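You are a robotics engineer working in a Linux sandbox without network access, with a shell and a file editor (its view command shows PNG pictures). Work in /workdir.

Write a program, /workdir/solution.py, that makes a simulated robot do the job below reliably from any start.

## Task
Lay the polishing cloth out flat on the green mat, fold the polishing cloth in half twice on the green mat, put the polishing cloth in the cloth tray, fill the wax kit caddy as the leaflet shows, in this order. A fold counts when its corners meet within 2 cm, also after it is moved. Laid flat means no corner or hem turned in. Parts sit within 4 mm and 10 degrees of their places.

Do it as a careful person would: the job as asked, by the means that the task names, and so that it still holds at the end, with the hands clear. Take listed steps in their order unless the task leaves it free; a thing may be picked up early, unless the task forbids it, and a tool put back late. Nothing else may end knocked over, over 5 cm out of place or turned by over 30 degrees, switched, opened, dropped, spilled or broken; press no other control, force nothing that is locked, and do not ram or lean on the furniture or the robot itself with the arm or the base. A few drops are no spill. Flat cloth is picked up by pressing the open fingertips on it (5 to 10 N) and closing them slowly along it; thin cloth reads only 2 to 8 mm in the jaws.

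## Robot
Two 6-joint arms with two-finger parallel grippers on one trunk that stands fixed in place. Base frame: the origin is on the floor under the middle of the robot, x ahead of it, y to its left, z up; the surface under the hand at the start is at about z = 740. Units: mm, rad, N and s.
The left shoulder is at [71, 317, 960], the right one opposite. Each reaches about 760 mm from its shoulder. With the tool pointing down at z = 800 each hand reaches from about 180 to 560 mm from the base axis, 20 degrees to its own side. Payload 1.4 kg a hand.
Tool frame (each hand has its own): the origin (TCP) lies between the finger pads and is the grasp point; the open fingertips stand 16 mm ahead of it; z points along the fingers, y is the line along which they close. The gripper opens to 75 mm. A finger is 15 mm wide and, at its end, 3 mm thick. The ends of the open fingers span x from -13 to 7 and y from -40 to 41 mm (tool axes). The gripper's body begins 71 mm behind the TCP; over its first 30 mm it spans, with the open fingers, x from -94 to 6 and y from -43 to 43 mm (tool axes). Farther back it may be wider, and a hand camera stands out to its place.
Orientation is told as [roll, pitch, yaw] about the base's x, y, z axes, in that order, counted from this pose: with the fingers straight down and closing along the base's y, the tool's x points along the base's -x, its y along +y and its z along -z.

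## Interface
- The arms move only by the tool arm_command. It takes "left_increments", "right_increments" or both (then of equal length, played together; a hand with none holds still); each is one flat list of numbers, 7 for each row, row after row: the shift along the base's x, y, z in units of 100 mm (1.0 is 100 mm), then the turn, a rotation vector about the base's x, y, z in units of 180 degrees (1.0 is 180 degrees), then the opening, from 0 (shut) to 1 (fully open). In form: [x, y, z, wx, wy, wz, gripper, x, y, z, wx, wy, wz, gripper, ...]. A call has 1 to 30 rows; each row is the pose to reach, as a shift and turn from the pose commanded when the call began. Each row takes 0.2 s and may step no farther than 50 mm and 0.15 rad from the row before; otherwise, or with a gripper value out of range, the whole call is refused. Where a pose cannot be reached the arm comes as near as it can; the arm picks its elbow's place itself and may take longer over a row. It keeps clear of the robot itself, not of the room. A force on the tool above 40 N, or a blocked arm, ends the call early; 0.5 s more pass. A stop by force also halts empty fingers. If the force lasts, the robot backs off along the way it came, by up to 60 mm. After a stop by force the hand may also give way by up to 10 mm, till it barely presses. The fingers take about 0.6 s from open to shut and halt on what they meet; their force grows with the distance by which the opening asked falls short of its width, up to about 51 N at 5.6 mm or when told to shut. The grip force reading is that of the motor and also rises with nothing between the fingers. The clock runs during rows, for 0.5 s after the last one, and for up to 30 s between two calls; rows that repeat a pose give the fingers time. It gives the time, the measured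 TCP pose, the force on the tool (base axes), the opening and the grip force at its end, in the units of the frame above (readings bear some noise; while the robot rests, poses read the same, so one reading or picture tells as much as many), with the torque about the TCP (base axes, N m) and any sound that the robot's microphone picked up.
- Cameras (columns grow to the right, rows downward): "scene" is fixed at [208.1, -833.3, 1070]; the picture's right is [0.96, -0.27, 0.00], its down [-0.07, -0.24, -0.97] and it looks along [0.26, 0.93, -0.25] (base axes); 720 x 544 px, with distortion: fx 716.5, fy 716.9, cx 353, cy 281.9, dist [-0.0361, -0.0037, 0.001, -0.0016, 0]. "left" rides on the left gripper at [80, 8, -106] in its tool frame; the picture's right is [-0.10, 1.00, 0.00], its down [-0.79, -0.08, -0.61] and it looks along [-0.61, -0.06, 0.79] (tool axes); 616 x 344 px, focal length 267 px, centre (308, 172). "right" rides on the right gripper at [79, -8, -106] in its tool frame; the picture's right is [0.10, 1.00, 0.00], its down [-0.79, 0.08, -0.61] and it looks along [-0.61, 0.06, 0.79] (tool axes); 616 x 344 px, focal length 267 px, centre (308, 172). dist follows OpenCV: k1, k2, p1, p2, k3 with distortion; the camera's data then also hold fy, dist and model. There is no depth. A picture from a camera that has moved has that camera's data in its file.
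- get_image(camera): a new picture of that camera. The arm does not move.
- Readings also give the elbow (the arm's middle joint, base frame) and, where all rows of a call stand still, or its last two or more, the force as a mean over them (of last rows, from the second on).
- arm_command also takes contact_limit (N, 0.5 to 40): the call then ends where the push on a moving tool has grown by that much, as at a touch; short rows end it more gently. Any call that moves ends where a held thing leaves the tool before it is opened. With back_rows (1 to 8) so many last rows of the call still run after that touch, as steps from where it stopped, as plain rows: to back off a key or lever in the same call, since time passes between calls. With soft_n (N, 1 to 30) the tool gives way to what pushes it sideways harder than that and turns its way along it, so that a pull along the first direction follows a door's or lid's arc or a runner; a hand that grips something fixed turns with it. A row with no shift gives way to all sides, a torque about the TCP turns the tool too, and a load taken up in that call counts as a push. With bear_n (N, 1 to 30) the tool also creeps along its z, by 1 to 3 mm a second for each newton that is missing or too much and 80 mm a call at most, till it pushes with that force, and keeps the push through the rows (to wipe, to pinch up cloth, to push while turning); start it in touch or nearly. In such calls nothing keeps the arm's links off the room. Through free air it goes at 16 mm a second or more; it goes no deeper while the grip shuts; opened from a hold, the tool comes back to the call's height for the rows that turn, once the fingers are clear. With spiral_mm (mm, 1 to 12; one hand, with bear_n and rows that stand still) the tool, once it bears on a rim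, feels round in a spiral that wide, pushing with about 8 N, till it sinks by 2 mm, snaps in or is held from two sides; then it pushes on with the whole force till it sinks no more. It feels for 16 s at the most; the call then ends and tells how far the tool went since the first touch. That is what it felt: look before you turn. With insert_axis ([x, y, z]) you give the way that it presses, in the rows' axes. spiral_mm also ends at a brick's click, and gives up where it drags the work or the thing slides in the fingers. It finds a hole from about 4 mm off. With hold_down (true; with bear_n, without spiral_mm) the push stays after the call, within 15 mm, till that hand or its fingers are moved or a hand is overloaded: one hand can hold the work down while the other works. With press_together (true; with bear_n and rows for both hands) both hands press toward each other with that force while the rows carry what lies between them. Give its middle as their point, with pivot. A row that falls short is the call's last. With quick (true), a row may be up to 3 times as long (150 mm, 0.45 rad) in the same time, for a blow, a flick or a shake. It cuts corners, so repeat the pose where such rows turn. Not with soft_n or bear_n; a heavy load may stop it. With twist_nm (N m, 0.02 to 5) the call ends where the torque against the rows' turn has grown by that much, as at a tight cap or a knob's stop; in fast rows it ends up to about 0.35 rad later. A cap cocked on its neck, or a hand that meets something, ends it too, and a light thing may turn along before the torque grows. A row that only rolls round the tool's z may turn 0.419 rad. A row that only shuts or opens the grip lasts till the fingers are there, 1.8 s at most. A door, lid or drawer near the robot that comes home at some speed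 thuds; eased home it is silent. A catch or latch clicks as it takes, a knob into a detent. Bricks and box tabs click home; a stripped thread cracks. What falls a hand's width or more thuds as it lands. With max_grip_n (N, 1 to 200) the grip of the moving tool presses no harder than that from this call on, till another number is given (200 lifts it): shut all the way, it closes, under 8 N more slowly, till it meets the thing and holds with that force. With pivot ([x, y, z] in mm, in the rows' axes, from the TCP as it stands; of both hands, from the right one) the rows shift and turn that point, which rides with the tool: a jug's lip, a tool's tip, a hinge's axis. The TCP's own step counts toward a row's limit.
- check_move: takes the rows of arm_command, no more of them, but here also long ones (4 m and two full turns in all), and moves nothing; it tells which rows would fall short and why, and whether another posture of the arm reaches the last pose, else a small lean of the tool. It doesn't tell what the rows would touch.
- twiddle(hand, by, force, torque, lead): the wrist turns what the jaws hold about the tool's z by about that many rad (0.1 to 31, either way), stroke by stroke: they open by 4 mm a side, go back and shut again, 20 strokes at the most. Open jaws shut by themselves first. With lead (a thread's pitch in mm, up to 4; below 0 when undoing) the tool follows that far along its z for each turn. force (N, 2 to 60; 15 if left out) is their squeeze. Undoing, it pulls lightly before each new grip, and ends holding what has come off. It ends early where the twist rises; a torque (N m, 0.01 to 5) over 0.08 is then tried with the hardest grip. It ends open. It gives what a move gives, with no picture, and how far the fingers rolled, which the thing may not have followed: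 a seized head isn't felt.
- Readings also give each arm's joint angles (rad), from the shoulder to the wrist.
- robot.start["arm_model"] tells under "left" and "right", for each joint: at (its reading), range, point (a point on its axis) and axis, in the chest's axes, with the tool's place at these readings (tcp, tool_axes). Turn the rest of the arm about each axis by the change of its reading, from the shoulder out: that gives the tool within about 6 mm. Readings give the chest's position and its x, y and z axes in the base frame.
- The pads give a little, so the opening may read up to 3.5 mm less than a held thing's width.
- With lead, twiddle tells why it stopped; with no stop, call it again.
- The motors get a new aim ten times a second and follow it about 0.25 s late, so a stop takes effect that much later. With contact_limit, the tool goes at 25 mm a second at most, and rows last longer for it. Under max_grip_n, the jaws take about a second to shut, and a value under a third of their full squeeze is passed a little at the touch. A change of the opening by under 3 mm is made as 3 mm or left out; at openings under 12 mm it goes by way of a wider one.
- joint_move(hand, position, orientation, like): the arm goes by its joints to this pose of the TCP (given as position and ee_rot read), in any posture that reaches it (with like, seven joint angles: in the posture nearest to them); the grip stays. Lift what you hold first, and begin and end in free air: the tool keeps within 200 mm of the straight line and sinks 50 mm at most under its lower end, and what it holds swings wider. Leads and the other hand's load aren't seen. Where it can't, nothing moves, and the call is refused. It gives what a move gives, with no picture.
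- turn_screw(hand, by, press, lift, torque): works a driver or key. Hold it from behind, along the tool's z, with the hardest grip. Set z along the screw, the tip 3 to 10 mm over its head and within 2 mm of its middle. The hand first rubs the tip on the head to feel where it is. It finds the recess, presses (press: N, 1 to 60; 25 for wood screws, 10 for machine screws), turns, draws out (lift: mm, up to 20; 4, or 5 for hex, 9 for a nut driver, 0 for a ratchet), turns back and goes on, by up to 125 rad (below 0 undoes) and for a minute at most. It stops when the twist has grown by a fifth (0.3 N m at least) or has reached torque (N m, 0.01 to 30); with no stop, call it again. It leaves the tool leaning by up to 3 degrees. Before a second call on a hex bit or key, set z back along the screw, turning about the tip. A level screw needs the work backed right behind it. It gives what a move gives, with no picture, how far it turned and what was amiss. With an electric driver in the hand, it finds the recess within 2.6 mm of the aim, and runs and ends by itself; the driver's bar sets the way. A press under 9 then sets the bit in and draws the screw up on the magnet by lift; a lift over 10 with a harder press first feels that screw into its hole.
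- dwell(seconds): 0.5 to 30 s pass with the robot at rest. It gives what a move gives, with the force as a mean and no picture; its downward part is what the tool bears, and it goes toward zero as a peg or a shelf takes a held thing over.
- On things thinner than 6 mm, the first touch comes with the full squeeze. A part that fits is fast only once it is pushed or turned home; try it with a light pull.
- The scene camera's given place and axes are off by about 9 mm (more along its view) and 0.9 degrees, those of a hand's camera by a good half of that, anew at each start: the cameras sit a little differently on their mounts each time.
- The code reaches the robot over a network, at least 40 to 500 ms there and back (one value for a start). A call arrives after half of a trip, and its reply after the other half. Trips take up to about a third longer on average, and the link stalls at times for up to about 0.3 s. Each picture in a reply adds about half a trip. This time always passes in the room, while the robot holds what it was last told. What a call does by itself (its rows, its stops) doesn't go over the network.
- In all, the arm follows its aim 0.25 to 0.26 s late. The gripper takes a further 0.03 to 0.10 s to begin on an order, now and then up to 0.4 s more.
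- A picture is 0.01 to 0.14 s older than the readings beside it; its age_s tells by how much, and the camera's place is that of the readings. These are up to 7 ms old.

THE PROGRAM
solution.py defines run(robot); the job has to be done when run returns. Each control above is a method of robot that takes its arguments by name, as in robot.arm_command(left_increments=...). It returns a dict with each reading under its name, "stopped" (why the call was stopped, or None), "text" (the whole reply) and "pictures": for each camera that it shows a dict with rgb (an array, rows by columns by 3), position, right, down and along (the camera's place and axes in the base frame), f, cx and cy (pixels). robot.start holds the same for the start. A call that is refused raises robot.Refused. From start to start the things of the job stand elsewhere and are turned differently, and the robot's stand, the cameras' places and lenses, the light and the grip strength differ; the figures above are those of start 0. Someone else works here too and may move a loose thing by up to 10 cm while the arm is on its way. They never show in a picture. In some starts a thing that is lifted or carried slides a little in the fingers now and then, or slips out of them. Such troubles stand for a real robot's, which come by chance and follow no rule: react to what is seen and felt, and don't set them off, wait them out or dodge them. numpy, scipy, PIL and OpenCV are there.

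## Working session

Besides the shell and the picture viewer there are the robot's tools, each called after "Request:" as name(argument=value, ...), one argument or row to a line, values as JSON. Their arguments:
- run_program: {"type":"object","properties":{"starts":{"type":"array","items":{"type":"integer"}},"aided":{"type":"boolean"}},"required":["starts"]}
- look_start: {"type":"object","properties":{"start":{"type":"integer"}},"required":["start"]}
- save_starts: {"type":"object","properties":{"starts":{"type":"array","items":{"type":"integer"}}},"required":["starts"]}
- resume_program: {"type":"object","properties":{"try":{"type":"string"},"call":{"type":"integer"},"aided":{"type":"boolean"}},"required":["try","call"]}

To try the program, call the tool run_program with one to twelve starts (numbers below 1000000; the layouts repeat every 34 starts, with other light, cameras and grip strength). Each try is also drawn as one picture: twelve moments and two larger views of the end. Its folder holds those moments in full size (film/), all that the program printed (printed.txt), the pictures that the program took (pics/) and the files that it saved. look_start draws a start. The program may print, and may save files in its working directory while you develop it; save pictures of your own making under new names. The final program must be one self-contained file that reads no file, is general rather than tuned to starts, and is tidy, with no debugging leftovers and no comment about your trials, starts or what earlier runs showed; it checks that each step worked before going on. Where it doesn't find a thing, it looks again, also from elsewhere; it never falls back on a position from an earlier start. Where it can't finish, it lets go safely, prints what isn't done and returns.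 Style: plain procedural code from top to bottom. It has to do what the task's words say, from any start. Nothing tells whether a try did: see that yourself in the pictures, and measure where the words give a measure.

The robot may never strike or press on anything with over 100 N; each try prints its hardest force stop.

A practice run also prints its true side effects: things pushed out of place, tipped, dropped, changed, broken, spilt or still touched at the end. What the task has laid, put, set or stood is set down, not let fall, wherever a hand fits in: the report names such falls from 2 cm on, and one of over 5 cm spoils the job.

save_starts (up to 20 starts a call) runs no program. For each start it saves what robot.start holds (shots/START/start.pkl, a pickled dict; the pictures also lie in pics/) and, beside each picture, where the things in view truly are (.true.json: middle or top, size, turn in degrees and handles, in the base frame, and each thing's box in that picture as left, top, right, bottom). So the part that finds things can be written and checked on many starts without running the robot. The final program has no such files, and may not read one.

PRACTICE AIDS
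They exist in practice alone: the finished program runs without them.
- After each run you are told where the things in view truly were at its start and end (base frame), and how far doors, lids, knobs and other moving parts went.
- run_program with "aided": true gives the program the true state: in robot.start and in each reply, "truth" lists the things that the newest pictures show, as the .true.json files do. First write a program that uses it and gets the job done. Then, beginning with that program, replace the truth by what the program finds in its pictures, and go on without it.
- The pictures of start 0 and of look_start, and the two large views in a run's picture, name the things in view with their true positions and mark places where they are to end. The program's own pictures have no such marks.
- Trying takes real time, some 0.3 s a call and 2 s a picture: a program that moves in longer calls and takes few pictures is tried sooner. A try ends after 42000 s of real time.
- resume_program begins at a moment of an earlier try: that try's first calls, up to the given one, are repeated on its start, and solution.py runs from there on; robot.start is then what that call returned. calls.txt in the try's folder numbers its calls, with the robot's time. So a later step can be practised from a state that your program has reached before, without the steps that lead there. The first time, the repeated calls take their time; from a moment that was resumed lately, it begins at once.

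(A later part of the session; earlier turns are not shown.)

```bash
cd /workdir; cat src/p3_sight.py
```

```text
# ---------------------------------------------------------------- cameras and calibration

def project(view, points):
    local = (points - view["place"]) @ view["axes"]
    return local[..., :2] / np.maximum(local[..., 2:], 1e-3) * view["f"] + view["centre"]


def rays(view, pixels):
    flat = (np.asarray(pixels, float) - view["centre"]) / view["f"]
    return at_height(flat, 1.0) @ view["axes"].T


def on_plane(view, pixels, z):
    ray = rays(view, pixels)
    return view["place"] + ray * ((z - view["place"][2]) / np.minimum(ray[..., 2], -1e-3))[..., None]


def sample(image, pixels):
    """Colours or values of a picture at any array of pixels."""
    flat = np.asarray(pixels, np.float32).reshape(-1, 2)
    padded = np.resize(flat, (-(-len(flat) // 1000), 1000, 2))
    values = cv2.remap(image, padded, None, cv2.INTER_LINEAR, borderMode=cv2.BORDER_REPLICATE)
    return values.reshape((-1,) + image.shape[2:])[:len(flat)].reshape(pixels.shape[:-1] + image.shape[2:])


def free_pixels(hand, opening):
    """The part of a hand's picture that its own gripper does not hide."""
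    f, centre, size = state["lens"][hand]
    place, axes = camera_pose(hand, np.zeros(3), np.eye(3))
    view = {"place": place, "axes": axes, "f": f, "centre": centre}
    points = hand_points(opening)
    points = points[points[:, 0] < 10]
    mask = np.ones(size[::-1], np.uint8)
    finger = points[:, 2] > -70
    for part in (finger & (np.arange(len(points)) // 2 % 2 == 0), finger & (np.arange(len(points)) // 2 % 2 == 1), ~finger):
        cv2.fillConvexPoly(mask, cv2.convexHull(project(view, points[part]).round().astype(np.int32)), 0)
    rail = project(view, np.array([[8, -60, -62], [8, 60, -62], [8, 60, -100], [8, -60, -100.0]]))
    cv2.fillConvexPoly(mask, rail.round().astype(np.int32), 0)
    return cv2.erode(mask, np.ones((7, 7), np.uint8))


def sees(view, points):
    """Whether points fall on the free part of a picture."""
    pixels = project(view, points)
    inside = np.all((pixels > 2) & (pixels < np.array(view["free"].shape[::-1]) - 3), -1)
    return inside & (sample(view["free"], np.clip(pixels, -9, 9999)) > 0)


def look(hand):
    """A new picture with the best known pose of its camera."""
    picture = state["robot"].get_image(camera=hand)["pictures"][hand]
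    place, turned = state["mount"][hand]
    axes = given_axes(picture) @ turned.T
    q = solve_chain(hand, picture["position"] - axes @ place, axes)
    view = {"hand": hand, "rgb": picture["rgb"], "q": read_angles(hand) if np.isnan(q).any() else q,
            "sense": read_sense(hand), "opening": jaw_width(hand), "f": picture["f"],
            "centre": np.array([picture["cx"], picture["cy"]])}
    place_view(view)
    state["pictures"].append(view)
    view["number"] = len(state["pictures"])  #DEV
    log("  picture", view["number"], hand)  #DEV
    return view


def place_view(view):
    view["place"], view["axes"] = camera_pose(view["hand"], *true_pose(view["hand"], view["q"], view["sense"]))
    view["free"] = free_pixels(view["hand"], view["opening"])
    view["soft"] = cv2.GaussianBlur(view["rgb"].astype(np.float32), (0, 0), 0.8) + 4


def camera_slopes(view, target):
    """How the camera shifts and turns, relative to the target, with each number of the estimate."""
    hand = view["hand"]
    places, axes, _, tool = chain(hand, view["q"] + joint_error(hand, view["q"]))
    torque = gravity_torque(hand, view["q"])
    joints = np.vstack([np.cross(axes, view["place"] - places).T, axes.T])
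    own = np.zeros((6, 30))
    own[:, OFFSET], own[:, SAG], own[:, PLAY] = joints, joints * torque, joints * np.tanh(torque / 0.05)
    own[:3, SHIFT], own[:3, CAMERA_SHIFT], own[3:, CAMERA_TURN] = np.eye(3), tool, tool
    own[:, LEAN] = np.vstack([np.cross(np.eye(3), view["place"] - SHOULDER[hand]).T, np.eye(3)])
    slopes = np.zeros((6, len(state["estimate"])))
    slopes[:, SLOTS[hand]] = own
    swing = np.cross(UP, view["place"] - at_height(errors_of(target), 0))
    slopes[:, SLOTS[target]] = -np.array([[1, 0, 0, 0, 0, 0], [0, 1, 0, 0, 0, 0], [*swing, *UP]]).T
    return slopes


def learn(slopes, miss, noise):
    """Kalman update of the estimate."""
    gain = state["doubt"] @ slopes.T @ np.linalg.inv(slopes @ state["doubt"] @ slopes.T + noise)
    state["estimate"] = state["estimate"] + gain @ miss
    state["doubt"] = state["doubt"] - gain @ slopes @ state["doubt"]


def register(view, target, misfit, gates):
    """Fit a picture's camera to the edges of the mat or the caddy, and learn from the correction.

    misfit(view) gives each edge point's distance, in pixels, from the target's nearest edge.
    """
    slopes = camera_slopes(view, target)
    jitter = np.diag(np.r_[np.full(3, 0.7), np.full(3, 0.15 * DEG)] ** 2)
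    root = np.linalg.cholesky(slopes @ state["doubt"] @ slopes.T + jitter)

    def moved(numbers):
        change = root @ numbers
        return dict(view, place=view["place"] + change[:3], axes=spun(change[3:]) @ view["axes"])

    numbers = np.zeros(6)
    for gate in gates:
        near = np.abs(misfit(moved(numbers))) < gate
        if near.sum() < 40:
            return False
        weight = min(1.0, np.sqrt(60 / near.sum())) / max(0.4, gate / 8)

        def residuals(numbers):
            miss = np.clip(misfit(moved(numbers))[near], -2 * gate, 2 * gate)
            return np.r_[weight * miss / np.sqrt(1 + (3 * miss / gate) ** 2) ** 0.5, numbers]

        fit = least_squares(residuals, numbers, method="lm", max_nfev=80)
        numbers = fit.x
    log("   ", target, "points", near.sum(), "of", len(near), "rms %.2f" % np.std(misfit(moved(numbers))[near]), "surprise %.1f" % length(numbers), "shift", (root @ numbers)[:3], "turn", (root @ numbers)[3:] / DEG)  #DEV
    if length(numbers) > 9:
        return False
    seen = fit.jac[:-6] @ np.linalg.inv(root)
    basis, triangle = np.linalg.qr(seen)
    before = errors_of(target).copy()
    learn(triangle @ slopes, triangle @ root @ numbers - basis.T @ fit.fun[:-6], triangle @ jitter @ triangle.T + np.eye(6))
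    fitted, after = moved(numbers), errors_of(target)
    swing = turn(2, after[2] - before[2])
    view["place"] = at_height(after, 0) + swing @ (fitted["place"] - at_height(before, 0))
    view["axes"] = swing @ fitted["axes"]
    return True


def place_target(target, pose, spread):
    """Start the estimate of the mat's or the caddy's place and turn afresh."""
    slot = SLOTS[target]
    state["estimate"][slot] = pose
    state["doubt"][slot, :] = state["doubt"][:, slot] = 0
    state["doubt"][slot, slot] = np.diag(np.square(spread))


def to_local(target, points):
    x, y, yaw = errors_of(target)
    return (points[..., :2] - (x, y)) @ turn(2, yaw)[:2, :2]


def from_local(target, points):
    x, y, yaw = errors_of(target)
    return np.asarray(points, float) @ turn(2, yaw)[:2, :2].T + (x, y)


def learn_fingertips(hand):
    """Tie the camera to the fingers, whose outline is the same in all pictures of the open hand."""
    f, centre, _ = state["lens"][hand]
    images = [view["soft"] for view in state["pictures"] if view["hand"] == hand and view["opening"] > FULL_OPENING - 1]
    profile = FINGER_PROFILE[:4]
    outline = np.vstack([np.c_[np.full(4, 5.5), profile[:, 2], profile[:, 0]][::-1], [5.5, 0, TIP_AHEAD],
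                         np.c_[profile[:, 1], np.zeros(4), profile[:, 0]]]) + (0, FULL_OPENING / 2, 0)
    outline = np.vstack([np.linspace(a, b, 5, endpoint=False) for a, b in zip(outline, outline[1:])])

    def expected(points, change=np.zeros(6)):
        kept = state["estimate"].copy()
        errors_of(hand)[CAMERA_SHIFT.start:] += change
        place, axes = camera_pose(hand, np.zeros(3), np.eye(3))
        state["estimate"] = kept
        return project({"place": place, "axes": axes, "f": f, "centre": centre}, points)

    miss = []
    for side in (-1, 1):
        pixels = expected(outline * (1, side, 1))
        normals = unit(across(np.gradient(pixels, axis=0)))
        shift = np.zeros(2)
        for span, step in ((22, 1.0), (1.5, 0.25)):
            shifts = shift + table_grid((-span, -span), (span + step, span + step), step).reshape(-1, 2)
            spots = pixels + shifts[:, None]
            contrast = sum(np.sqrt(length(sample(image, spots + normals) - sample(image, spots - normals))) for image in images)
            shift = shifts[np.argmax(contrast.mean(1))]
        miss += list(shift)
    tips = np.array([[0, side * (FULL_OPENING / 2 + 2), 5.0] for side in (-1, 1)])
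    slopes = np.zeros((4, len(state["estimate"])))
    slopes[:, SLOTS[hand]][:, CAMERA_SHIFT.start:] = np.array([(expected(tips, change) - expected(tips)).ravel() * 1e3 for change in np.eye(6) * 1e-3]).T
    log("  fingertips", hand, "miss", np.array(miss))  #DEV
    if abs(miss[0] - miss[2]) > 20 or abs(miss[1] - miss[3]) > 6:
        return False
    learn(slopes, np.array(miss), np.eye(4) * 0.7 ** 2)
    return True


def viewpoint(hand, points, wish, opening=0.0, ignore=(), steady=25.0):
    """A posture whose camera is near the wished place and shows the points."""
    tilt, side, spin, dx, dy, dz = combinations(np.array([-20, -8, 4, 16, 30, 45]) * DEG, np.arange(-30, 31, 15) * DEG,
                                                np.arange(-100, 101, 25) * DEG, [0, -45, -100, -170], [0, -50, 50], [0, -45, 45])
    outward = unit(at_height(wish - SHOULDER[hand], 0))
    places = wish + dx[:, None] * outward + dy[:, None] * np.cross(UP, outward) + dz[:, None] * UP
    axes = tool_turn(bearing(places - SHOULDER[hand]), tilt, side, spin)
    offset, camera_axes = camera_pose(hand, np.zeros(3), axes)
    f, centre, size = state["lens"][hand]
    local = (points - places[:, None]) @ camera_axes
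    pixels = np.clip(local[..., :2] / np.maximum(local[..., 2:], 1e-3) * f + centre, -1, size) + 1
    room = cv2.distanceTransform(np.pad(free_pixels(hand, opening), 1), cv2.DIST_L2, 3)
    shown = np.minimum(room[pixels[..., 1].astype(int), pixels[..., 0].astype(int)], 12).mean(1) / 12
    cost = 900 * (1 - shown) + length(places - wish)
    order = np.argsort(cost)[:3000]
    q = motor_angles(hand, (places - offset)[order], axes[order])
    cost = cost[order] + steady * np.abs(q - state["goal"][hand]).max(1)
    usable = np.nonzero(slack(q) > 0.01)[0]
    usable = usable[np.argsort(cost[usable])]
    for begin in range(0, len(usable), 60):
        batch = usable[begin:begin + 60]
        clear = (clearance(hand, q[batch], opening, tuple(ignore) + (() if OTHER[hand] in state["holding"] else ("arm",))) > 25) & (true_pose(hand, q[batch])[0][:, 2] > state.get("floor", 800))
        if clear.any():
            return q[batch[np.argmax(clear)]]
    return None


def look_from(hand, points, wish, opening=0.0):
    q = viewpoint(hand, points, np.asarray(wish, float), opening)
    if q is not None:
        travel(hand, q, opening)
    return look(hand)


# ---------------------------------------------------------------- the mat

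def mat_mask(soft):
    red, green, blue = np.moveaxis(soft, -1, 0)
    return (green > red * 1.04) & (green > blue * 0.98) & (green > 35) & (green < 180) & (green < red * 1.7)


def mat_points():
    corners = np.array([[1, 1], [0, 1], [-1, 1], [-1, 0], [-1, -1], [0, -1], [1, -1], [1, 0], [0, 0]])
    return at_height(from_local("mat", corners * MAT_HALF), MAT_Z)


def mat_edge_pixels(view):
    """Pixels where the mat borders on the wood, with the direction toward the wood."""
    mask = cv2.morphologyEx(mat_mask(view["soft"]).astype(np.uint8), cv2.MORPH_OPEN, np.ones((3, 3)))
    outlines = [c[:, 0] for c in cv2.findContours(mask, cv2.RETR_EXTERNAL, cv2.CHAIN_APPROX_NONE)[0] if cv2.contourArea(c) > 400]
    pixels = np.vstack(outlines + [np.zeros((1, 2), int)])[::2].astype(float)
    blurred = cv2.GaussianBlur(mask.astype(np.float32), (0, 0), 2.5)
    outward = -unit(sample(np.dstack([cv2.Sobel(blurred, cv2.CV_32F, 1, 0), cv2.Sobel(blurred, cv2.CV_32F, 0, 1)]), pixels))
    steps = np.arange(-3, 6.01, 0.25)
    profile = sample(view["soft"], pixels[:, None] + steps[:, None] * outward[:, None])
    red, green, blue = profile[:, -3:].mean(1).T
    wood = (red > green * 1.03) & (red < green * 1.42) & (green > blue * 1.15) & (red > profile[:, 0, 0] * 1.4)
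    wood &= np.all((pixels > 6) & (pixels < np.array(mask.shape[::-1]) - 7), 1)
    rise = np.diff(profile[..., 0] + profile[..., 1], axis=1)
    weight = np.maximum(rise - 0.5 * rise.max(1, keepdims=True), 0)
    return (pixels + (weight @ (steps[1:] - 0.125) / (weight.sum(1) + 1e-9))[:, None] * outward)[wood], outward[wood]


def register_on_mat(view, gates=(8, 3, 1.5)):
    pixels, outward = mat_edge_pixels(view)
    flat = at_height((pixels - view["centre"]) / view["f"], 1.0)
    corners = mat_points()[[0, 2, 4, 6, 0]]
    middle = mat_points()[8]

    def misfit(view):
        starts, ends = corners[:-1].copy(), corners[1:].copy()
        facing = np.sum((view["place"] - starts) * ((starts + ends) / 2 - middle), 1) > 0
        starts[facing, 2] = ends[facing, 2] = TABLE_Z
        lines = np.cross(starts - view["place"], ends - view["place"]) @ view["axes"]
        lines /= length(lines[:, :2])[:, None]
        distance = flat @ lines.T * view["f"] + 1000 * (outward @ lines[:, :2].T < 0.9)
        return distance[np.arange(len(flat)), np.argmin(np.abs(distance), 1)]

    return register(view, "mat", misfit, gates)


def table_grid(low, high, cell):
    x, y = np.meshgrid(np.arange(low[0], high[0], cell), np.arange(low[1], high[1], cell))
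    return np.stack([x, y], -1)


def locate_mat(views):
    """Best place and turn of the mat's rectangle over the green that the pictures show, and its share seen."""
    cell = 8.0
    grid = table_grid((-100, -1000), (1100, 1000), cell)
    votes = np.zeros(grid.shape[:2], np.float32)
    for view in views:
        points = at_height(grid, MAT_Z)
        colours = sample(view["soft"], np.clip(project(view, points), -9, 9999))
        wood = (colours[..., 0] > colours[..., 1] * 1.03) & (colours[..., 0] < colours[..., 1] * 1.42) & (colours[..., 1] > colours[..., 2] * 1.15)
        votes += sees(view, points) * (mat_mask(colours) * 1.0 - wood + 0.7 * cloth_mask(colours))
    votes = np.clip(votes, -1, 1)
    best = (-np.inf, None)
    for yaw in np.arange(-45, 45, 3) * DEG:
        local = table_grid((-280, -280), (281, 281), cell) @ turn(2, yaw)[:2, :2]
        kernel = np.all(np.abs(local) < MAT_HALF, -1).astype(np.float32)
        score = cv2.filter2D(votes, -1, kernel / kernel.sum(), borderType=cv2.BORDER_CONSTANT)
        best = max(best, (float(score.max()), (*grid.reshape(-1, 2)[score.argmax()], yaw)))
    return np.array(best[1]), best[0]


def cloth_mask(soft):
    red, green, blue = np.moveaxis(soft, -1, 0)
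    return (red > green * 1.42) & (green > blue * 0.95) & (red > 60) & (red < green * 3.2)


def calibrate():
    """Find the mat and learn the errors of both arms from pictures of it."""
    state["floor"] = 930.0
    views = [look(hand) for hand in HANDS]
    for hand, x, y in (("right", 420, -150), ("left", 420, 150), ("right", 420, -500), ("left", 420, 500)):
        pose, share = locate_mat(views)
        log("mat", pose[:2], pose[2] / DEG, "share %.2f" % share)  #DEV
        if share > 0.6:
            break
        spot = np.array([x, y, MAT_Z])
        views.append(look_from(hand, spot + 150 * np.array([[1, 1, 0], [1, -1, 0], [-1, 1, 0], [-1, -1, 0]]), spot + (-170, 0, 420), FULL_OPENING))
    else:
        pose, share = locate_mat(views)
        if share < 0.4:
            raise GiveUp("the green mat was not found")
    place_target("mat", pose, (25, 25, 4 * DEG))
    for hand in sorted(HANDS, key=lambda name: length(SHOULDER[name][:2] - pose[:2])):
        sign = 1 if hand == "left" else -1
        if arms_gap(hand, state["goal"][hand], state["goal"][OTHER[hand]]) < 400:
            park(OTHER[hand])
        fitted, tips = 0, False
        for number, offset in enumerate(((-230, 60, 400), (-60, 200, 360), (-120, -120, 330), (-200, 160, 300), (-40, 40, 420),
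                                         (-150, 250, 420), (-250, -60, 330), (-100, 100, 300))):
            view = look_from(hand, mat_points(), mat_points()[8] + np.array(offset) * (1, sign, 1), FULL_OPENING)
            fitted += register_on_mat(view, (8, 3, 1.5) if fitted > 1 else (50, 25, 10, 4, 1.5))
            tips = tips or (number >= 3 and learn_fingertips(hand))
            if fitted >= 4 and tips:
                break
        else:
            raise GiveUp("the %s camera could not be calibrated on the mat" % hand)
    log("mat", errors_of("mat")[:2], errors_of("mat")[2] / DEG)  #DEV
```

```bash
cd /workdir; cat src/p4_cloth_sight.py
```

```text
# ---------------------------------------------------------------- seeing the cloth

def cloth_outline(views):
    """The outline of the cloth on the mat's plane, at steps of 2 mm, anticlockwise; or None."""
    cell, middle = 1.5, errors_of("mat")[:2]
    grid = table_grid(middle - (300, 480), middle + (300, 380), cell)
    points = at_height(grid, MAT_Z + 2)
    on_mat = np.all(np.abs(to_local("mat", grid)) < MAT_HALF - 4, -1)
    cloth, bare = np.zeros(on_mat.shape, bool), np.zeros(on_mat.shape, bool)
    for view in views:
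        colours = sample(view["soft"], np.clip(project(view, points), -9, 9999))
        red, green, blue = np.moveaxis(colours, -1, 0)
        orange = cloth_mask(colours) | (on_mat & (red > green * 1.27) & (red > 70))
        seen = sees(view, points)
        cloth |= seen & orange
        bare |= seen & ~orange & np.where(on_mat, mat_mask(colours), (green > blue * 1.15) | (blue > red * 1.3))
    mask = cv2.morphologyEx((cloth & ~bare).astype(np.uint8), cv2.MORPH_CLOSE, np.ones((3, 3)))
    mask = cv2.morphologyEx(mask, cv2.MORPH_OPEN, np.ones((3, 3)))
    outlines = [c for c in cv2.findContours(mask, cv2.RETR_EXTERNAL, cv2.CHAIN_APPROX_NONE)[0] if cv2.contourArea(c) * cell ** 2 > 2500]
    if not outlines:
        return None
    outline = grid[0, 0] + cell * max(outlines, key=cv2.contourArea)[::-1, 0]
    outline = gaussian_filter1d(outline, 1.0, axis=0, mode="wrap")
    closed = np.vstack([outline, outline[:1]])
    along = np.r_[0, np.cumsum(length(np.diff(closed, axis=0)))]
    return np.stack([np.interp(np.arange(0, along[-1], 2.0), along, column) for column in closed.T], -1)


def area_of(outline):
    return cv2.contourArea(outline.astype(np.float32))


def tips_of(outline):
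    """The outline's peaks: place, sides, outward direction, angle, and how far the sides are from straight."""
    reach = 16
    before, after = np.roll(outline, reach, 0) - outline, np.roll(outline, -reach, 0) - outline
    angle = (bearing(before) - bearing(after)) % (2 * np.pi)
    tips = []
    for index in np.nonzero((angle < 140 * DEG) & (angle == minimum_filter1d(angle, 21, mode="wrap")))[0]:
        crooked = max(np.abs((outline[(index + way * np.arange(2, reach)) % len(outline)] - outline[index]) @ across(unit(side))).max()
                      for way, side in ((-1, before[index]), (1, after[index])))
        sides = unit([before[index], after[index]])
        tips.append({"xy": outline[index], "sides": sides, "out": -unit(sides.sum(0)), "angle": angle[index], "crooked": crooked})
    return tips


def near_hand():
    return "left" if errors_of("mat")[1] > 20 else "right"


def survey(hand, points, height):
    """Look down on points of the mat till all of them have been seen, and give the cloth's outline."""
    views, unseen = [], at_height(points, MAT_Z)
    while len(unseen) and len(views) < 3:
        views.append(look_from(hand, unseen, at_height(points.mean(0) - (30, 0), MAT_Z + height), FULL_OPENING))
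        register_on_mat(views[-1])
        unseen = unseen[~np.all([sees(views[-1], unseen + shift) for shift in ((9, 9, 0), (9, -9, 0), (-9, 9, 0), (-9, -9, 0))], 0)]
    state.setdefault("surveys", []).append([view["number"] for view in views])  #DEV
    cloth_truth("survey", (hand, OTHER[hand], "scene"))  #DEV
    return cloth_outline(views)


def survey_cloth():
    park(OTHER[near_hand()])
    return survey(near_hand(), from_local("mat", table_grid((-180, -240), (181, 241), 30).reshape(-1, 2)), 390)


def tips_near(hand, spot):
    """The tips of the cloth that a hand's camera shows round a spot."""
    points = table_grid(spot - 120, spot + 121, 30).reshape(-1, 2)
    outline = survey(hand, points[length(points - spot) < 125], 300)
    tips = [] if outline is None else [tip for tip in tips_of(outline) if length(tip["xy"] - spot) < 100]
    log("near", to_local("mat", spot), [(*to_local("mat", tip["xy"]).round().astype(int).tolist(), int(tip["angle"] / DEG), round(float(tip["crooked"]), 1)) for tip in tips])  #DEV
    return tips


def fit_rectangle(outline):
    """Corners of the least rectangle round the outline, anticlockwise and beginning with a long side."""
    corners = cv2.boxPoints(cv2.minAreaRect(outline.astype(np.float32))).astype(float)
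    if (corners[2] - corners[1]) @ across(corners[1] - corners[0]) < 0:
        corners = corners[::-1]
    return np.roll(corners, int(length(corners[1] - corners[0]) < length(corners[2] - corners[1])), 0)
```

```bash
cd /workdir; cat src/p5_cloth.py
```

```text
# ---------------------------------------------------------------- pinching and laying the cloth

def pinch_options(hand, points, closing, changes, bite=0.0, later=None):
    """Ways to pinch the cloth with the jaws closing along a bearing or changed from it; the best first.

    With no bite both fingers gather a ridge round the point. With a bite the point is on a hem and the bearing
    leads off the cloth: one finger starts that far inside, and the other sweeps the hem up against it.
    later tells where the hand is to go with the cloth and by how much it is to turn it.
    """
    index, flip, tilt = combinations(np.arange(len(changes)), [0, np.pi], np.arange(-40, 43, 4) * DEG)
    change, point = changes[index], np.broadcast_to(points, (len(changes), 2))[index]
    way, yaw = heading(closing + change), closing + change + flip - np.pi / 2
    opening = bite + state["sweep"]["gap"] if bite else RIDGE_OPENING
    axes = tool_turn(yaw, tilt, -state["sweep"]["tilt"] * DEG * np.cos(flip) * bool(bite))
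    touch = apply(axes, np.c_[5.5 * np.clip(tilt * 20, -1, 1), 0 * tilt, 0 * tilt + TIP_AHEAD])
    middle = point - (bite - opening / 2) * way * bool(bite)
    places = at_height(middle, MAT_Z + 2.5) - touch
    q = np.array([motor_angles(hand, places + rise * UP, axes) for rise in (0, 45)])
    cost = 0.7 * np.abs(tilt) + np.abs(change) + 0.15 * np.abs(q[0, :, 5])
    if later is not None:
        cost += 1.5 * np.maximum(np.abs(wrapped(yaw + later[1] - bearing(later[0] - SHOULDER[hand][:2]))) - 1.75, 0)
    usable = np.nonzero((slack(q).min(0) > 0.01) & (slack(q[0] + PINCH_PUSH * yielding(hand, q[0])) > -0.02))[0]
    gap = np.zeros(0)
    if len(usable):
        gap = clearance(hand, q[:, usable], opening + 8, ("arm",)).min(0)
        if OTHER[hand] in state["holding"]:
            gap = np.minimum(gap, arms_gap(hand, q[:, usable], state["goal"][OTHER[hand]]).min(0))
    cost[usable] += np.maximum(25 - gap, 0) / 25
    return [{"cost": cost[k], "place": places[k], "axes": axes[k], "opening": opening, "yaw": yaw[k], "q": q[0, k], "change": change[k],
             "fingers": middle[k] + np.outer([-opening / 2, opening / 2], way[k]), "push": state["sweep"]["push"] if bite else PINCH_PUSH,
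             "end": places[k] - at_height(way[k], 0) * opening / 2 * state["sweep"]["share"] * bool(bite)}
            for k in sorted(usable[gap > 6], key=lambda k: cost[k])]


def leeway(degrees):
    return np.arange(-degrees, degrees + 1, 7.5) * DEG


def best_pair(options, count=40):
    """The best pinches for both hands that leave a gap between the arms, and their cost; or None."""
    left, right = (options[hand][:count] for hand in HANDS)
    if not left or not right:
        return None
    gap = arms_gap("left", np.array([plan["q"] for plan in left])[:, None], np.array([plan["q"] for plan in right]))
    cost = np.add.outer([plan["cost"] for plan in left], [plan["cost"] for plan in right]) + np.maximum(25 - gap, 0) / 25
    i, j = np.unravel_index(np.argmin(np.where(gap > 3, cost, np.inf)), cost.shape)
    return {"cost": cost[i, j], "plans": {"left": left[i], "right": right[j]}} if gap[i, j] > 3 else None


def pinch(plans, lift=25.0):
    """Press the open fingertips down and close them along the cloth. Tells whether every hand holds cloth."""
    for hand in sorted(plans, key=lambda name: name != near_hand()):
        plan = state["holding"][hand] = plans[hand]
        travel(hand, motor_angles(hand, plan["place"] + 45 * UP, plan["axes"]), plan["opening"])
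    play({hand: line_rows(hand, state["goal"][hand], plan["place"] + 14 * UP, plan["axes"], 16) for hand, plan in plans.items()})
    settle(plans, 2.0, 2)
    play({hand: motor_angles(hand, *straight(goal_pose(hand), (plan["place"], plan["axes"]), 2)) for hand, plan in plans.items()},
         rest=2, push=plan["push"] * np.array([0, 0.2, 0.6, 1]))
    for hand in plans:  #DEV
        look(hand)["tag"] = "pinch"  #DEV
    for _ in range(3):
        count = int(max(jaw_width(hand) for hand in plans) / 4.2) + 1
        if play({hand: motor_angles(hand, *straight(goal_pose(hand), (plan["end"], plan["axes"]), count)) for hand, plan in plans.items()},
                {hand: np.linspace(jaw_width(hand), 0, count + 1)[1:] for hand in plans}, rest=2, push=plan["push"]):
            break
    play({hand: motor_angles(hand, plan["end"] + np.outer([0, 0.4, 1], lift * UP), plan["axes"]) for hand, plan in plans.items()})
    for hand in plans:  #DEV
        look(hand)["tag"] = "lifted"  #DEV
    log("PINCHED", [(hand, jaw_width(hand), int(plan["change"] / DEG), int(plan["yaw"] / DEG), int(leaning(hand, plan["place"], plan["axes"])[0] / DEG)) for hand, plan in plans.items()])  #DEV
    return holds()


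def holds():
    return all(jaw_width(hand) > 0.6 for hand in state["holding"])


def let_go(hands=HANDS, opening=40.0, ignore=()):
    """Open those of the hands that hold the cloth and draw them up."""
    hands = [hand for hand in hands if hand in state["holding"]]
    if not hands:
        return
    if any(state["grip"][hand] < opening for hand in hands):
        play({}, {hand: opening * np.array([0.3, 0.6, 1]) for hand in hands})
    for hand in hands:  #DEV
        look(hand)["tag"] = "opened"  #DEV
    carry({hand: [goal_pose(hand)[0] + 75 * UP] for hand in hands}, 20, ignore=ignore)
    for hand in hands:
        del state["holding"][hand]


def mat_way(angle):
    return heading(errors_of("mat")[2] + angle)


def laying_stops(ends, axes, way, hang, drag, back=9.0):
    """The hands' points for laying a hanging cloth down along a way, and how far reach has shifted each.

    The lower hem touches down while gliding, so that it trails and does not roll under.
    """
    stops, shifts = [], []
    course = [(hang + drag, hang + 35), (hang + drag, hang + 10), (hang + drag / 2, hang - 13), (hang / 2 + drag / 2, hang / 2 + 10)]
    for behind, height in course + ([(hang / 2, hang / 2 - 15)] if back is None else [(drag / 2 + 10, 30), (back, 26), (0, 5)]):
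        points = {hand: at_height(end - behind * way, MAT_Z + TIP_AHEAD + height) for hand, end in ends.items()}
        shifts.append(within_reach(points, axes, way))
        stops.append({hand: point + shifts[-1] * at_height(way, 0) for hand, point in points.items()})
    log("shifts", shifts)  #DEV
    return stops


def lift_and_lay(stops, axes):
    """Lift the pinched cloth till it hangs free and lay it down through the stops. Tells whether it is still held."""
    top = stops[0]
    rise = {hand: at_height(0.6 * goal_pose(hand)[0] + 0.4 * top[hand], 0.3 * goal_pose(hand)[0][2] + 0.7 * top[hand][2]) for hand in top}
    carry({hand: [rise[hand], top[hand]] for hand in top}, 30, axes)
    cloth_truth("hanging")  #DEV
    laid = carry({hand: [stop[hand] for stop in stops[1:]] for hand in top}, 22, axes)
    cloth_truth("held")  #DEV
    for hand in top:  #DEV
        look(hand)["tag"] = "held"  #DEV
    return laid and holds()


def smooth_out(way, pull):
    """Undo the ridges: press the shut fingers down and open them while they draw the cloth taut along a way."""
    hands, count = list(state["holding"]), 12
    poses = {hand: (at_height(goal_pose(hand)[0], MAT_Z + 2.5 - TIP_AHEAD * goal_pose(hand)[1][2, 2]), goal_pose(hand)[1]) for hand in hands}
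    play({hand: motor_angles(hand, *pose) for hand, pose in poses.items()}, rest=2, push=state["smooth push"] * np.array([0.2, 0.6, 1]))
    for hand in hands:  #DEV
        look(hand)["tag"] = "pressed"  #DEV
    play({hand: motor_angles(hand, *straight(pose, (pose[0] + at_height((RIDGE_OPENING / 2 + pull) * way, 0), pose[1]), count)) for hand, pose in poses.items()},
         {hand: np.minimum(np.linspace(8, 1.3 * RIDGE_OPENING, count), RIDGE_OPENING) for hand in hands}, rest=1, push=state["smooth push"])


# ---------------------------------------------------------------- spreading the cloth

def flaw(tip):
    """How unlike a true corner of the cloth a tip looks."""
    return max(0, tip["angle"] - 95 * DEG) / (12 * DEG) + max(0, 85 * DEG - tip["angle"]) / (30 * DEG) + min(tip["crooked"], 5) / 4


def tail_options(hand, tip, later, deeper=0.0):
    """Ridges that lead into a gathered tip of the cloth, each with how much of the cloth's spans it takes up."""
    inset = state["inset"] + deeper
    plans = pinch_options(hand, tip["xy"] - inset * tip["out"], bearing(tip["out"]) + np.pi / 2, leeway(90), later=later)
    return [dict(plan, lost={SHORT: inset + 8, DIAGONAL: inset}) for plan in plans]


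def corner_options(hand, tip, toward, span, later, deeper=0.0):
    """Ridges along the long hem with both fingertips just inside a corner, whose side of this span leads toward a point."""
    first = np.argmax(tip["sides"] @ (toward - tip["xy"]))
    hem, edge = tip["sides"][[first, 1 - first] if span == LONG else [1 - first, first]]
    inward = unit([edge - (edge @ hem) * hem, hem - (edge @ hem) * edge])
    closing, changes = bearing(inward[0]), leeway(90)
    depths = (state["flap"] + deeper, state["edge"] + deeper) + RIDGE_OPENING / 2 * np.abs(heading(closing + changes) @ inward.T)
    plans = pinch_options(hand, tip["xy"] + depths @ np.linalg.inv(inward).T, closing, changes, later=later)
    return [dict(plan, lost={LONG: np.max((plan["fingers"] - tip["xy"]) @ hem), SHORT: np.max((plan["fingers"] - tip["xy"]) @ edge)}) for plan in plans]


def take_tip(hand, spot, rank, options):
    """Look at a spot and pinch the best of the tips there, further inside after a miss. Tells whether that worked."""
    for deeper in (0.0, 5.0, 10.0):
        tips = tips_near(hand, spot)
        plans = options(min(tips, key=rank), deeper) if tips else None
        if not plans:
            return False
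        if pinch({hand: plans[0]}):
            return True
        let_go([hand])
        if not holds():
            return False
    return False


def turning_to(line, left, right):
    return wrapped(bearing(line) - bearing(left - right))


def lay_span(span, middle, way, hang, drag, back=9.0):
    """Stretch a span of the cloth between both hands and lay it along a way, the hands ending on both sides of a middle."""
    line = across(way) * (1 if way @ mat_way(0) > -0.5 else -1)
    turning = turning_to(line, *(goal_pose(hand)[0] for hand in HANDS))
    ends, axes = {}, {}
    for hand, sign in zip(HANDS, (1, -1)):
        grip = state["holding"][hand]
        ends[hand] = middle + sign * (span / 2 + state["taut"] - grip["lost"][span]) * line
        grip["yaw"] += turning * (span != SHORT or LONG in grip["lost"])
        axes[hand] = tool_turn(grip["yaw"])
    log("LAY", span, "turning", int(turning / DEG), [to_local("mat", end) for end in ends.values()])  #DEV
    return lift_and_lay(laying_stops(ends, axes, way, hang, drag, back), axes)


def near_x(least):
    """The mat's x nearest to the robot at which a hand can still pinch."""
    return max(least, 265 - errors_of("mat")[0])


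def lay_long_hem(sign):
    """Lay the cloth by the ends of a long hem: toward the robot (-1) or away from it (1)."""
    way, flap = sign * mat_way(0), state["flap"] + RIDGE_OPENING / 2
    return lay_span(LONG, final_middle() + (SHORT / 2 - flap) * way, way, SHORT - flap, 70)


def final_middle():
    x, y, _ = errors_of("mat")
    return from_local("mat", (np.clip(400 - x, -15, 15), np.clip(-y / 10, -12, 12)))


def lay_flat(sign):
    """The last pass: lay the cloth by a long hem that leads the way, and smooth the pinches out."""
    way, flap = sign * mat_way(0), state["flap"] + RIDGE_OPENING / 2
    middle = final_middle() + (SHORT / 2 - flap - 12 + state["back"]) * way
    if lay_span(LONG, middle, way, SHORT - flap, 70, state["back"]):
        smooth_out(way, 25 - state["back"])


def draw_out(tip, hand, way, end):
    """Lift the cloth by the pinched tip and drag it across the mat, so that a corner trails behind."""
    grip = state["holding"][hand]
    grip["yaw"] += bearing(way) - bearing(tip["out"])
    axes = {hand: tool_turn(grip["yaw"])}
    return lift_and_lay(laying_stops({hand: end}, axes, way, 425, 45), axes)


def open_up(outline):
    """Find the corners of a crumpled cloth one after the other, and lay it down by a long hem.

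    Dragged by any point the cloth trails a corner, and dragged by that the opposite one. Laid by these two
    it shows a third corner, and laid by the short hem from there the end of a long one.
    """
    near = near_hand()
    far, side = OTHER[near], 1 if near == "left" else -1
    aside = side * errors_of("mat")[1]
    tail = from_local("mat", (near_x(-115), -side * np.interp(aside, (0, 150), (135, 165))))
    way = unit(from_local("mat", (110, side * 195)) - tail)
    end = tail + 425 * way
    found = {}

    def drawn_options(tip, deeper=0.0):
        found.update(tip)
        return tail_options(near, tip, (end, bearing(way) - bearing(tip["out"])), deeper)

    def farthest(tip):
        return 10 * flaw(tip) - length(tip["xy"] - end)

    park(far)
    for tip in sorted(tips_of(outline), key=lambda tip: 40 * flaw(tip) - length(tip["xy"] - outline.mean(0))):
        plans = drawn_options(tip)
        if plans:
            break
    else:
        return False
    log("ACT any", to_local("mat", tip["xy"]))  #DEV
    if not (pinch({near: plans[0]}) and draw_out(found, near, way, end)):
        return False
    let_go()
    log("ACT corner")  #DEV
    if not (take_tip(near, tail + 25 * way, farthest, drawn_options) and draw_out(found, near, way, end)):
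        return False

    log("ACT diagonal")  #DEV
    way = mat_way(side * np.interp(aside, (50, 250), (0, 25 * DEG)))
    peak = from_local("mat", (near_x(-135), side * np.interp(aside, (50, 250), (42, -60))))
    line = side * across(way)
    middle = peak + 230 * way - 42 * line
    later = (middle - 200 * line, bearing(line) - bearing(end - tail))
    if not (take_tip(far, tail, farthest, lambda tip, deeper: tail_options(far, tip, later, deeper)) and lay_span(DIAGONAL, middle, way, 225, 70)):
        return False
    let_go([far])

    log("ACT short")  #DEV
    kept = goal_pose(near)[0][:2]
    later = (from_local("mat", (0, -side * 170)), wrapped(bearing(mat_way(side * np.pi / 2)) - bearing(kept - peak)) + side * np.pi / 2)
    if not take_tip(far, peak, lambda tip: 15 * flaw(tip) + length(tip["xy"] - kept) + 0.3 * length(tip["xy"] - peak),
                    lambda tip, deeper: corner_options(far, tip, kept, SHORT, later, deeper)):
        return False
    return turn_to_long_hem()


def turn_to_long_hem():
    """Lay the cloth by the short hem that both hands hold, change the near hand over to a long hem and lay it by that."""
    near = near_hand()
    side = 1 if near == "left" else -1
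    way, corner = mat_way(-side * 32 * DEG), from_local("mat", (near_x(-150), -side * 70))
    if not lay_span(SHORT, corner + (LONG + 20) * way + side * SHORT / 2 * across(way), way, LONG - 12, 60, None):
        return False
    let_go([near])
    kept = corner + (LONG - 65) * way + 30 * side * across(way)
    carry({OTHER[near]: [at_height(kept, MAT_Z + 90)]}, 25)
    log("ACT long")  #DEV
    later = (from_local("mat", (0, side * 170)), wrapped(bearing(mat_way(side * np.pi / 2)) - bearing(-way)))
    if not take_tip(near, corner, lambda tip: 25 * flaw(tip) + length(tip["xy"] - corner),
                    lambda tip, deeper: corner_options(near, tip, kept, LONG, later, deeper)):
        return False
    return lay_flat(-1) if state["direct"] else lay_long_hem(1)


def hem_doubt(outline, first, second, span):
    """How unlike an uncovered hem of this length the outline between two tips looks."""
    line = second["xy"] - first["xy"]
    outward = across(unit(line)) * np.sign((first["xy"] - outline.mean(0)) @ across(line))
    along = (outline - first["xy"]) @ unit(line)
    bulge = ((outline - first["xy"]) @ outward)[(along > 50) & (along < length(line) - 50)].max(initial=0)
    return flaw(first) + flaw(second) + max(0, bulge - 10) / 5 + max(0, length(line) - span - 8) / 6 + max(0, span - length(line) - 6) / 9


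def plan_hem(outline, first, second, span):
    """Pinches for both hands at the ends of a hem, and to which side of the hands the hem is left when it lies across; or None."""
    pairs = []
    for tips in (dict(zip(HANDS, (first, second))), dict(zip(HANDS, (second, first)))):
        line = unit(tips["left"]["xy"] - tips["right"]["xy"])
        if line[1] > -0.5:
            turning = turning_to(mat_way(np.pi / 2), line, 0)
            pair = best_pair({hand: corner_options(hand, tips[hand], tips[OTHER[hand]]["xy"], span, (from_local("mat", (0, sign * 160)), turning))
                              for hand, sign in zip(HANDS, (1, -1))})
            if pair:
                pairs.append(dict(pair, cost=pair["cost"] + 0.4 * abs(turning), leads=np.sign((outline.mean(0) - first["xy"]) @ across(line))))
    return min(pairs, key=lambda pair: pair["cost"], default=None)


def lies_flat(outline):
    corners = fit_rectangle(outline)
    sides = length(corners[1:3] - corners[:2])
    missing = length(outline - corners[:, None]).min(1)
    log("rectangle", to_local("mat", corners).round().tolist(), "sides", sides, "missing", missing, "area %.3f" % (area_of(outline) / (LONG * SHORT)))  #DEV
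    return (np.all(np.abs(sides - (LONG, SHORT)) < 11) and missing.max() < 13 and area_of(outline) > 0.95 * LONG * SHORT
            and np.all(np.abs(to_local("mat", corners)) < MAT_HALF + 5) and abs((corners[1] - corners[0]) @ mat_way(0)) < 90)


def spread_cloth():
    """Work the cloth open until it lies flat on the mat. Gives its outline."""
    smoothed = state["direct"]
    for _ in range(state["rounds"]):
        outline = survey_cloth()
        if lies_flat(outline):
            return outline
        tips = tips_of(outline)
        log("tips", [(*to_local("mat", tip["xy"]).round().astype(int).tolist(), int(tip["angle"] / DEG), round(float(tip["crooked"]), 1)) for tip in tips])  #DEV
        hems = [(hem_doubt(outline, a, b, LONG), a, b) for a, b in itertools.combinations(tips, 2)]
        options = []
        for doubt, a, b in sorted(hems, key=lambda hem: hem[0])[:4]:
            pair = plan_hem(outline, a, b, LONG) if doubt < 7 and area_of(outline) > 0.6 * LONG * SHORT else None
            if pair:
                options.append((doubt + pair["cost"] + 1.0 * (pair["leads"] > 0), doubt, pair))
        try:
            if options:
                _, doubt, pair = min(options, key=lambda option: option[0])
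                smoothed = doubt < (1.5 if smoothed else 2.5)
                log("ACT hem", "final" if smoothed else "flip", pair["leads"], [(round(float(option[0]), 1), round(float(option[1]), 1)) for option in options])  #DEV
                if pinch(pair["plans"]):
                    lay_flat(pair["leads"]) if smoothed else lay_long_hem(1)
            else:
                smoothed = state["direct"]
                open_up(outline)
        except GiveUp as reason:
            log("TROUBLE", reason)  #DEV
        let_go()
    raise GiveUp("the cloth would not lie flat")
```

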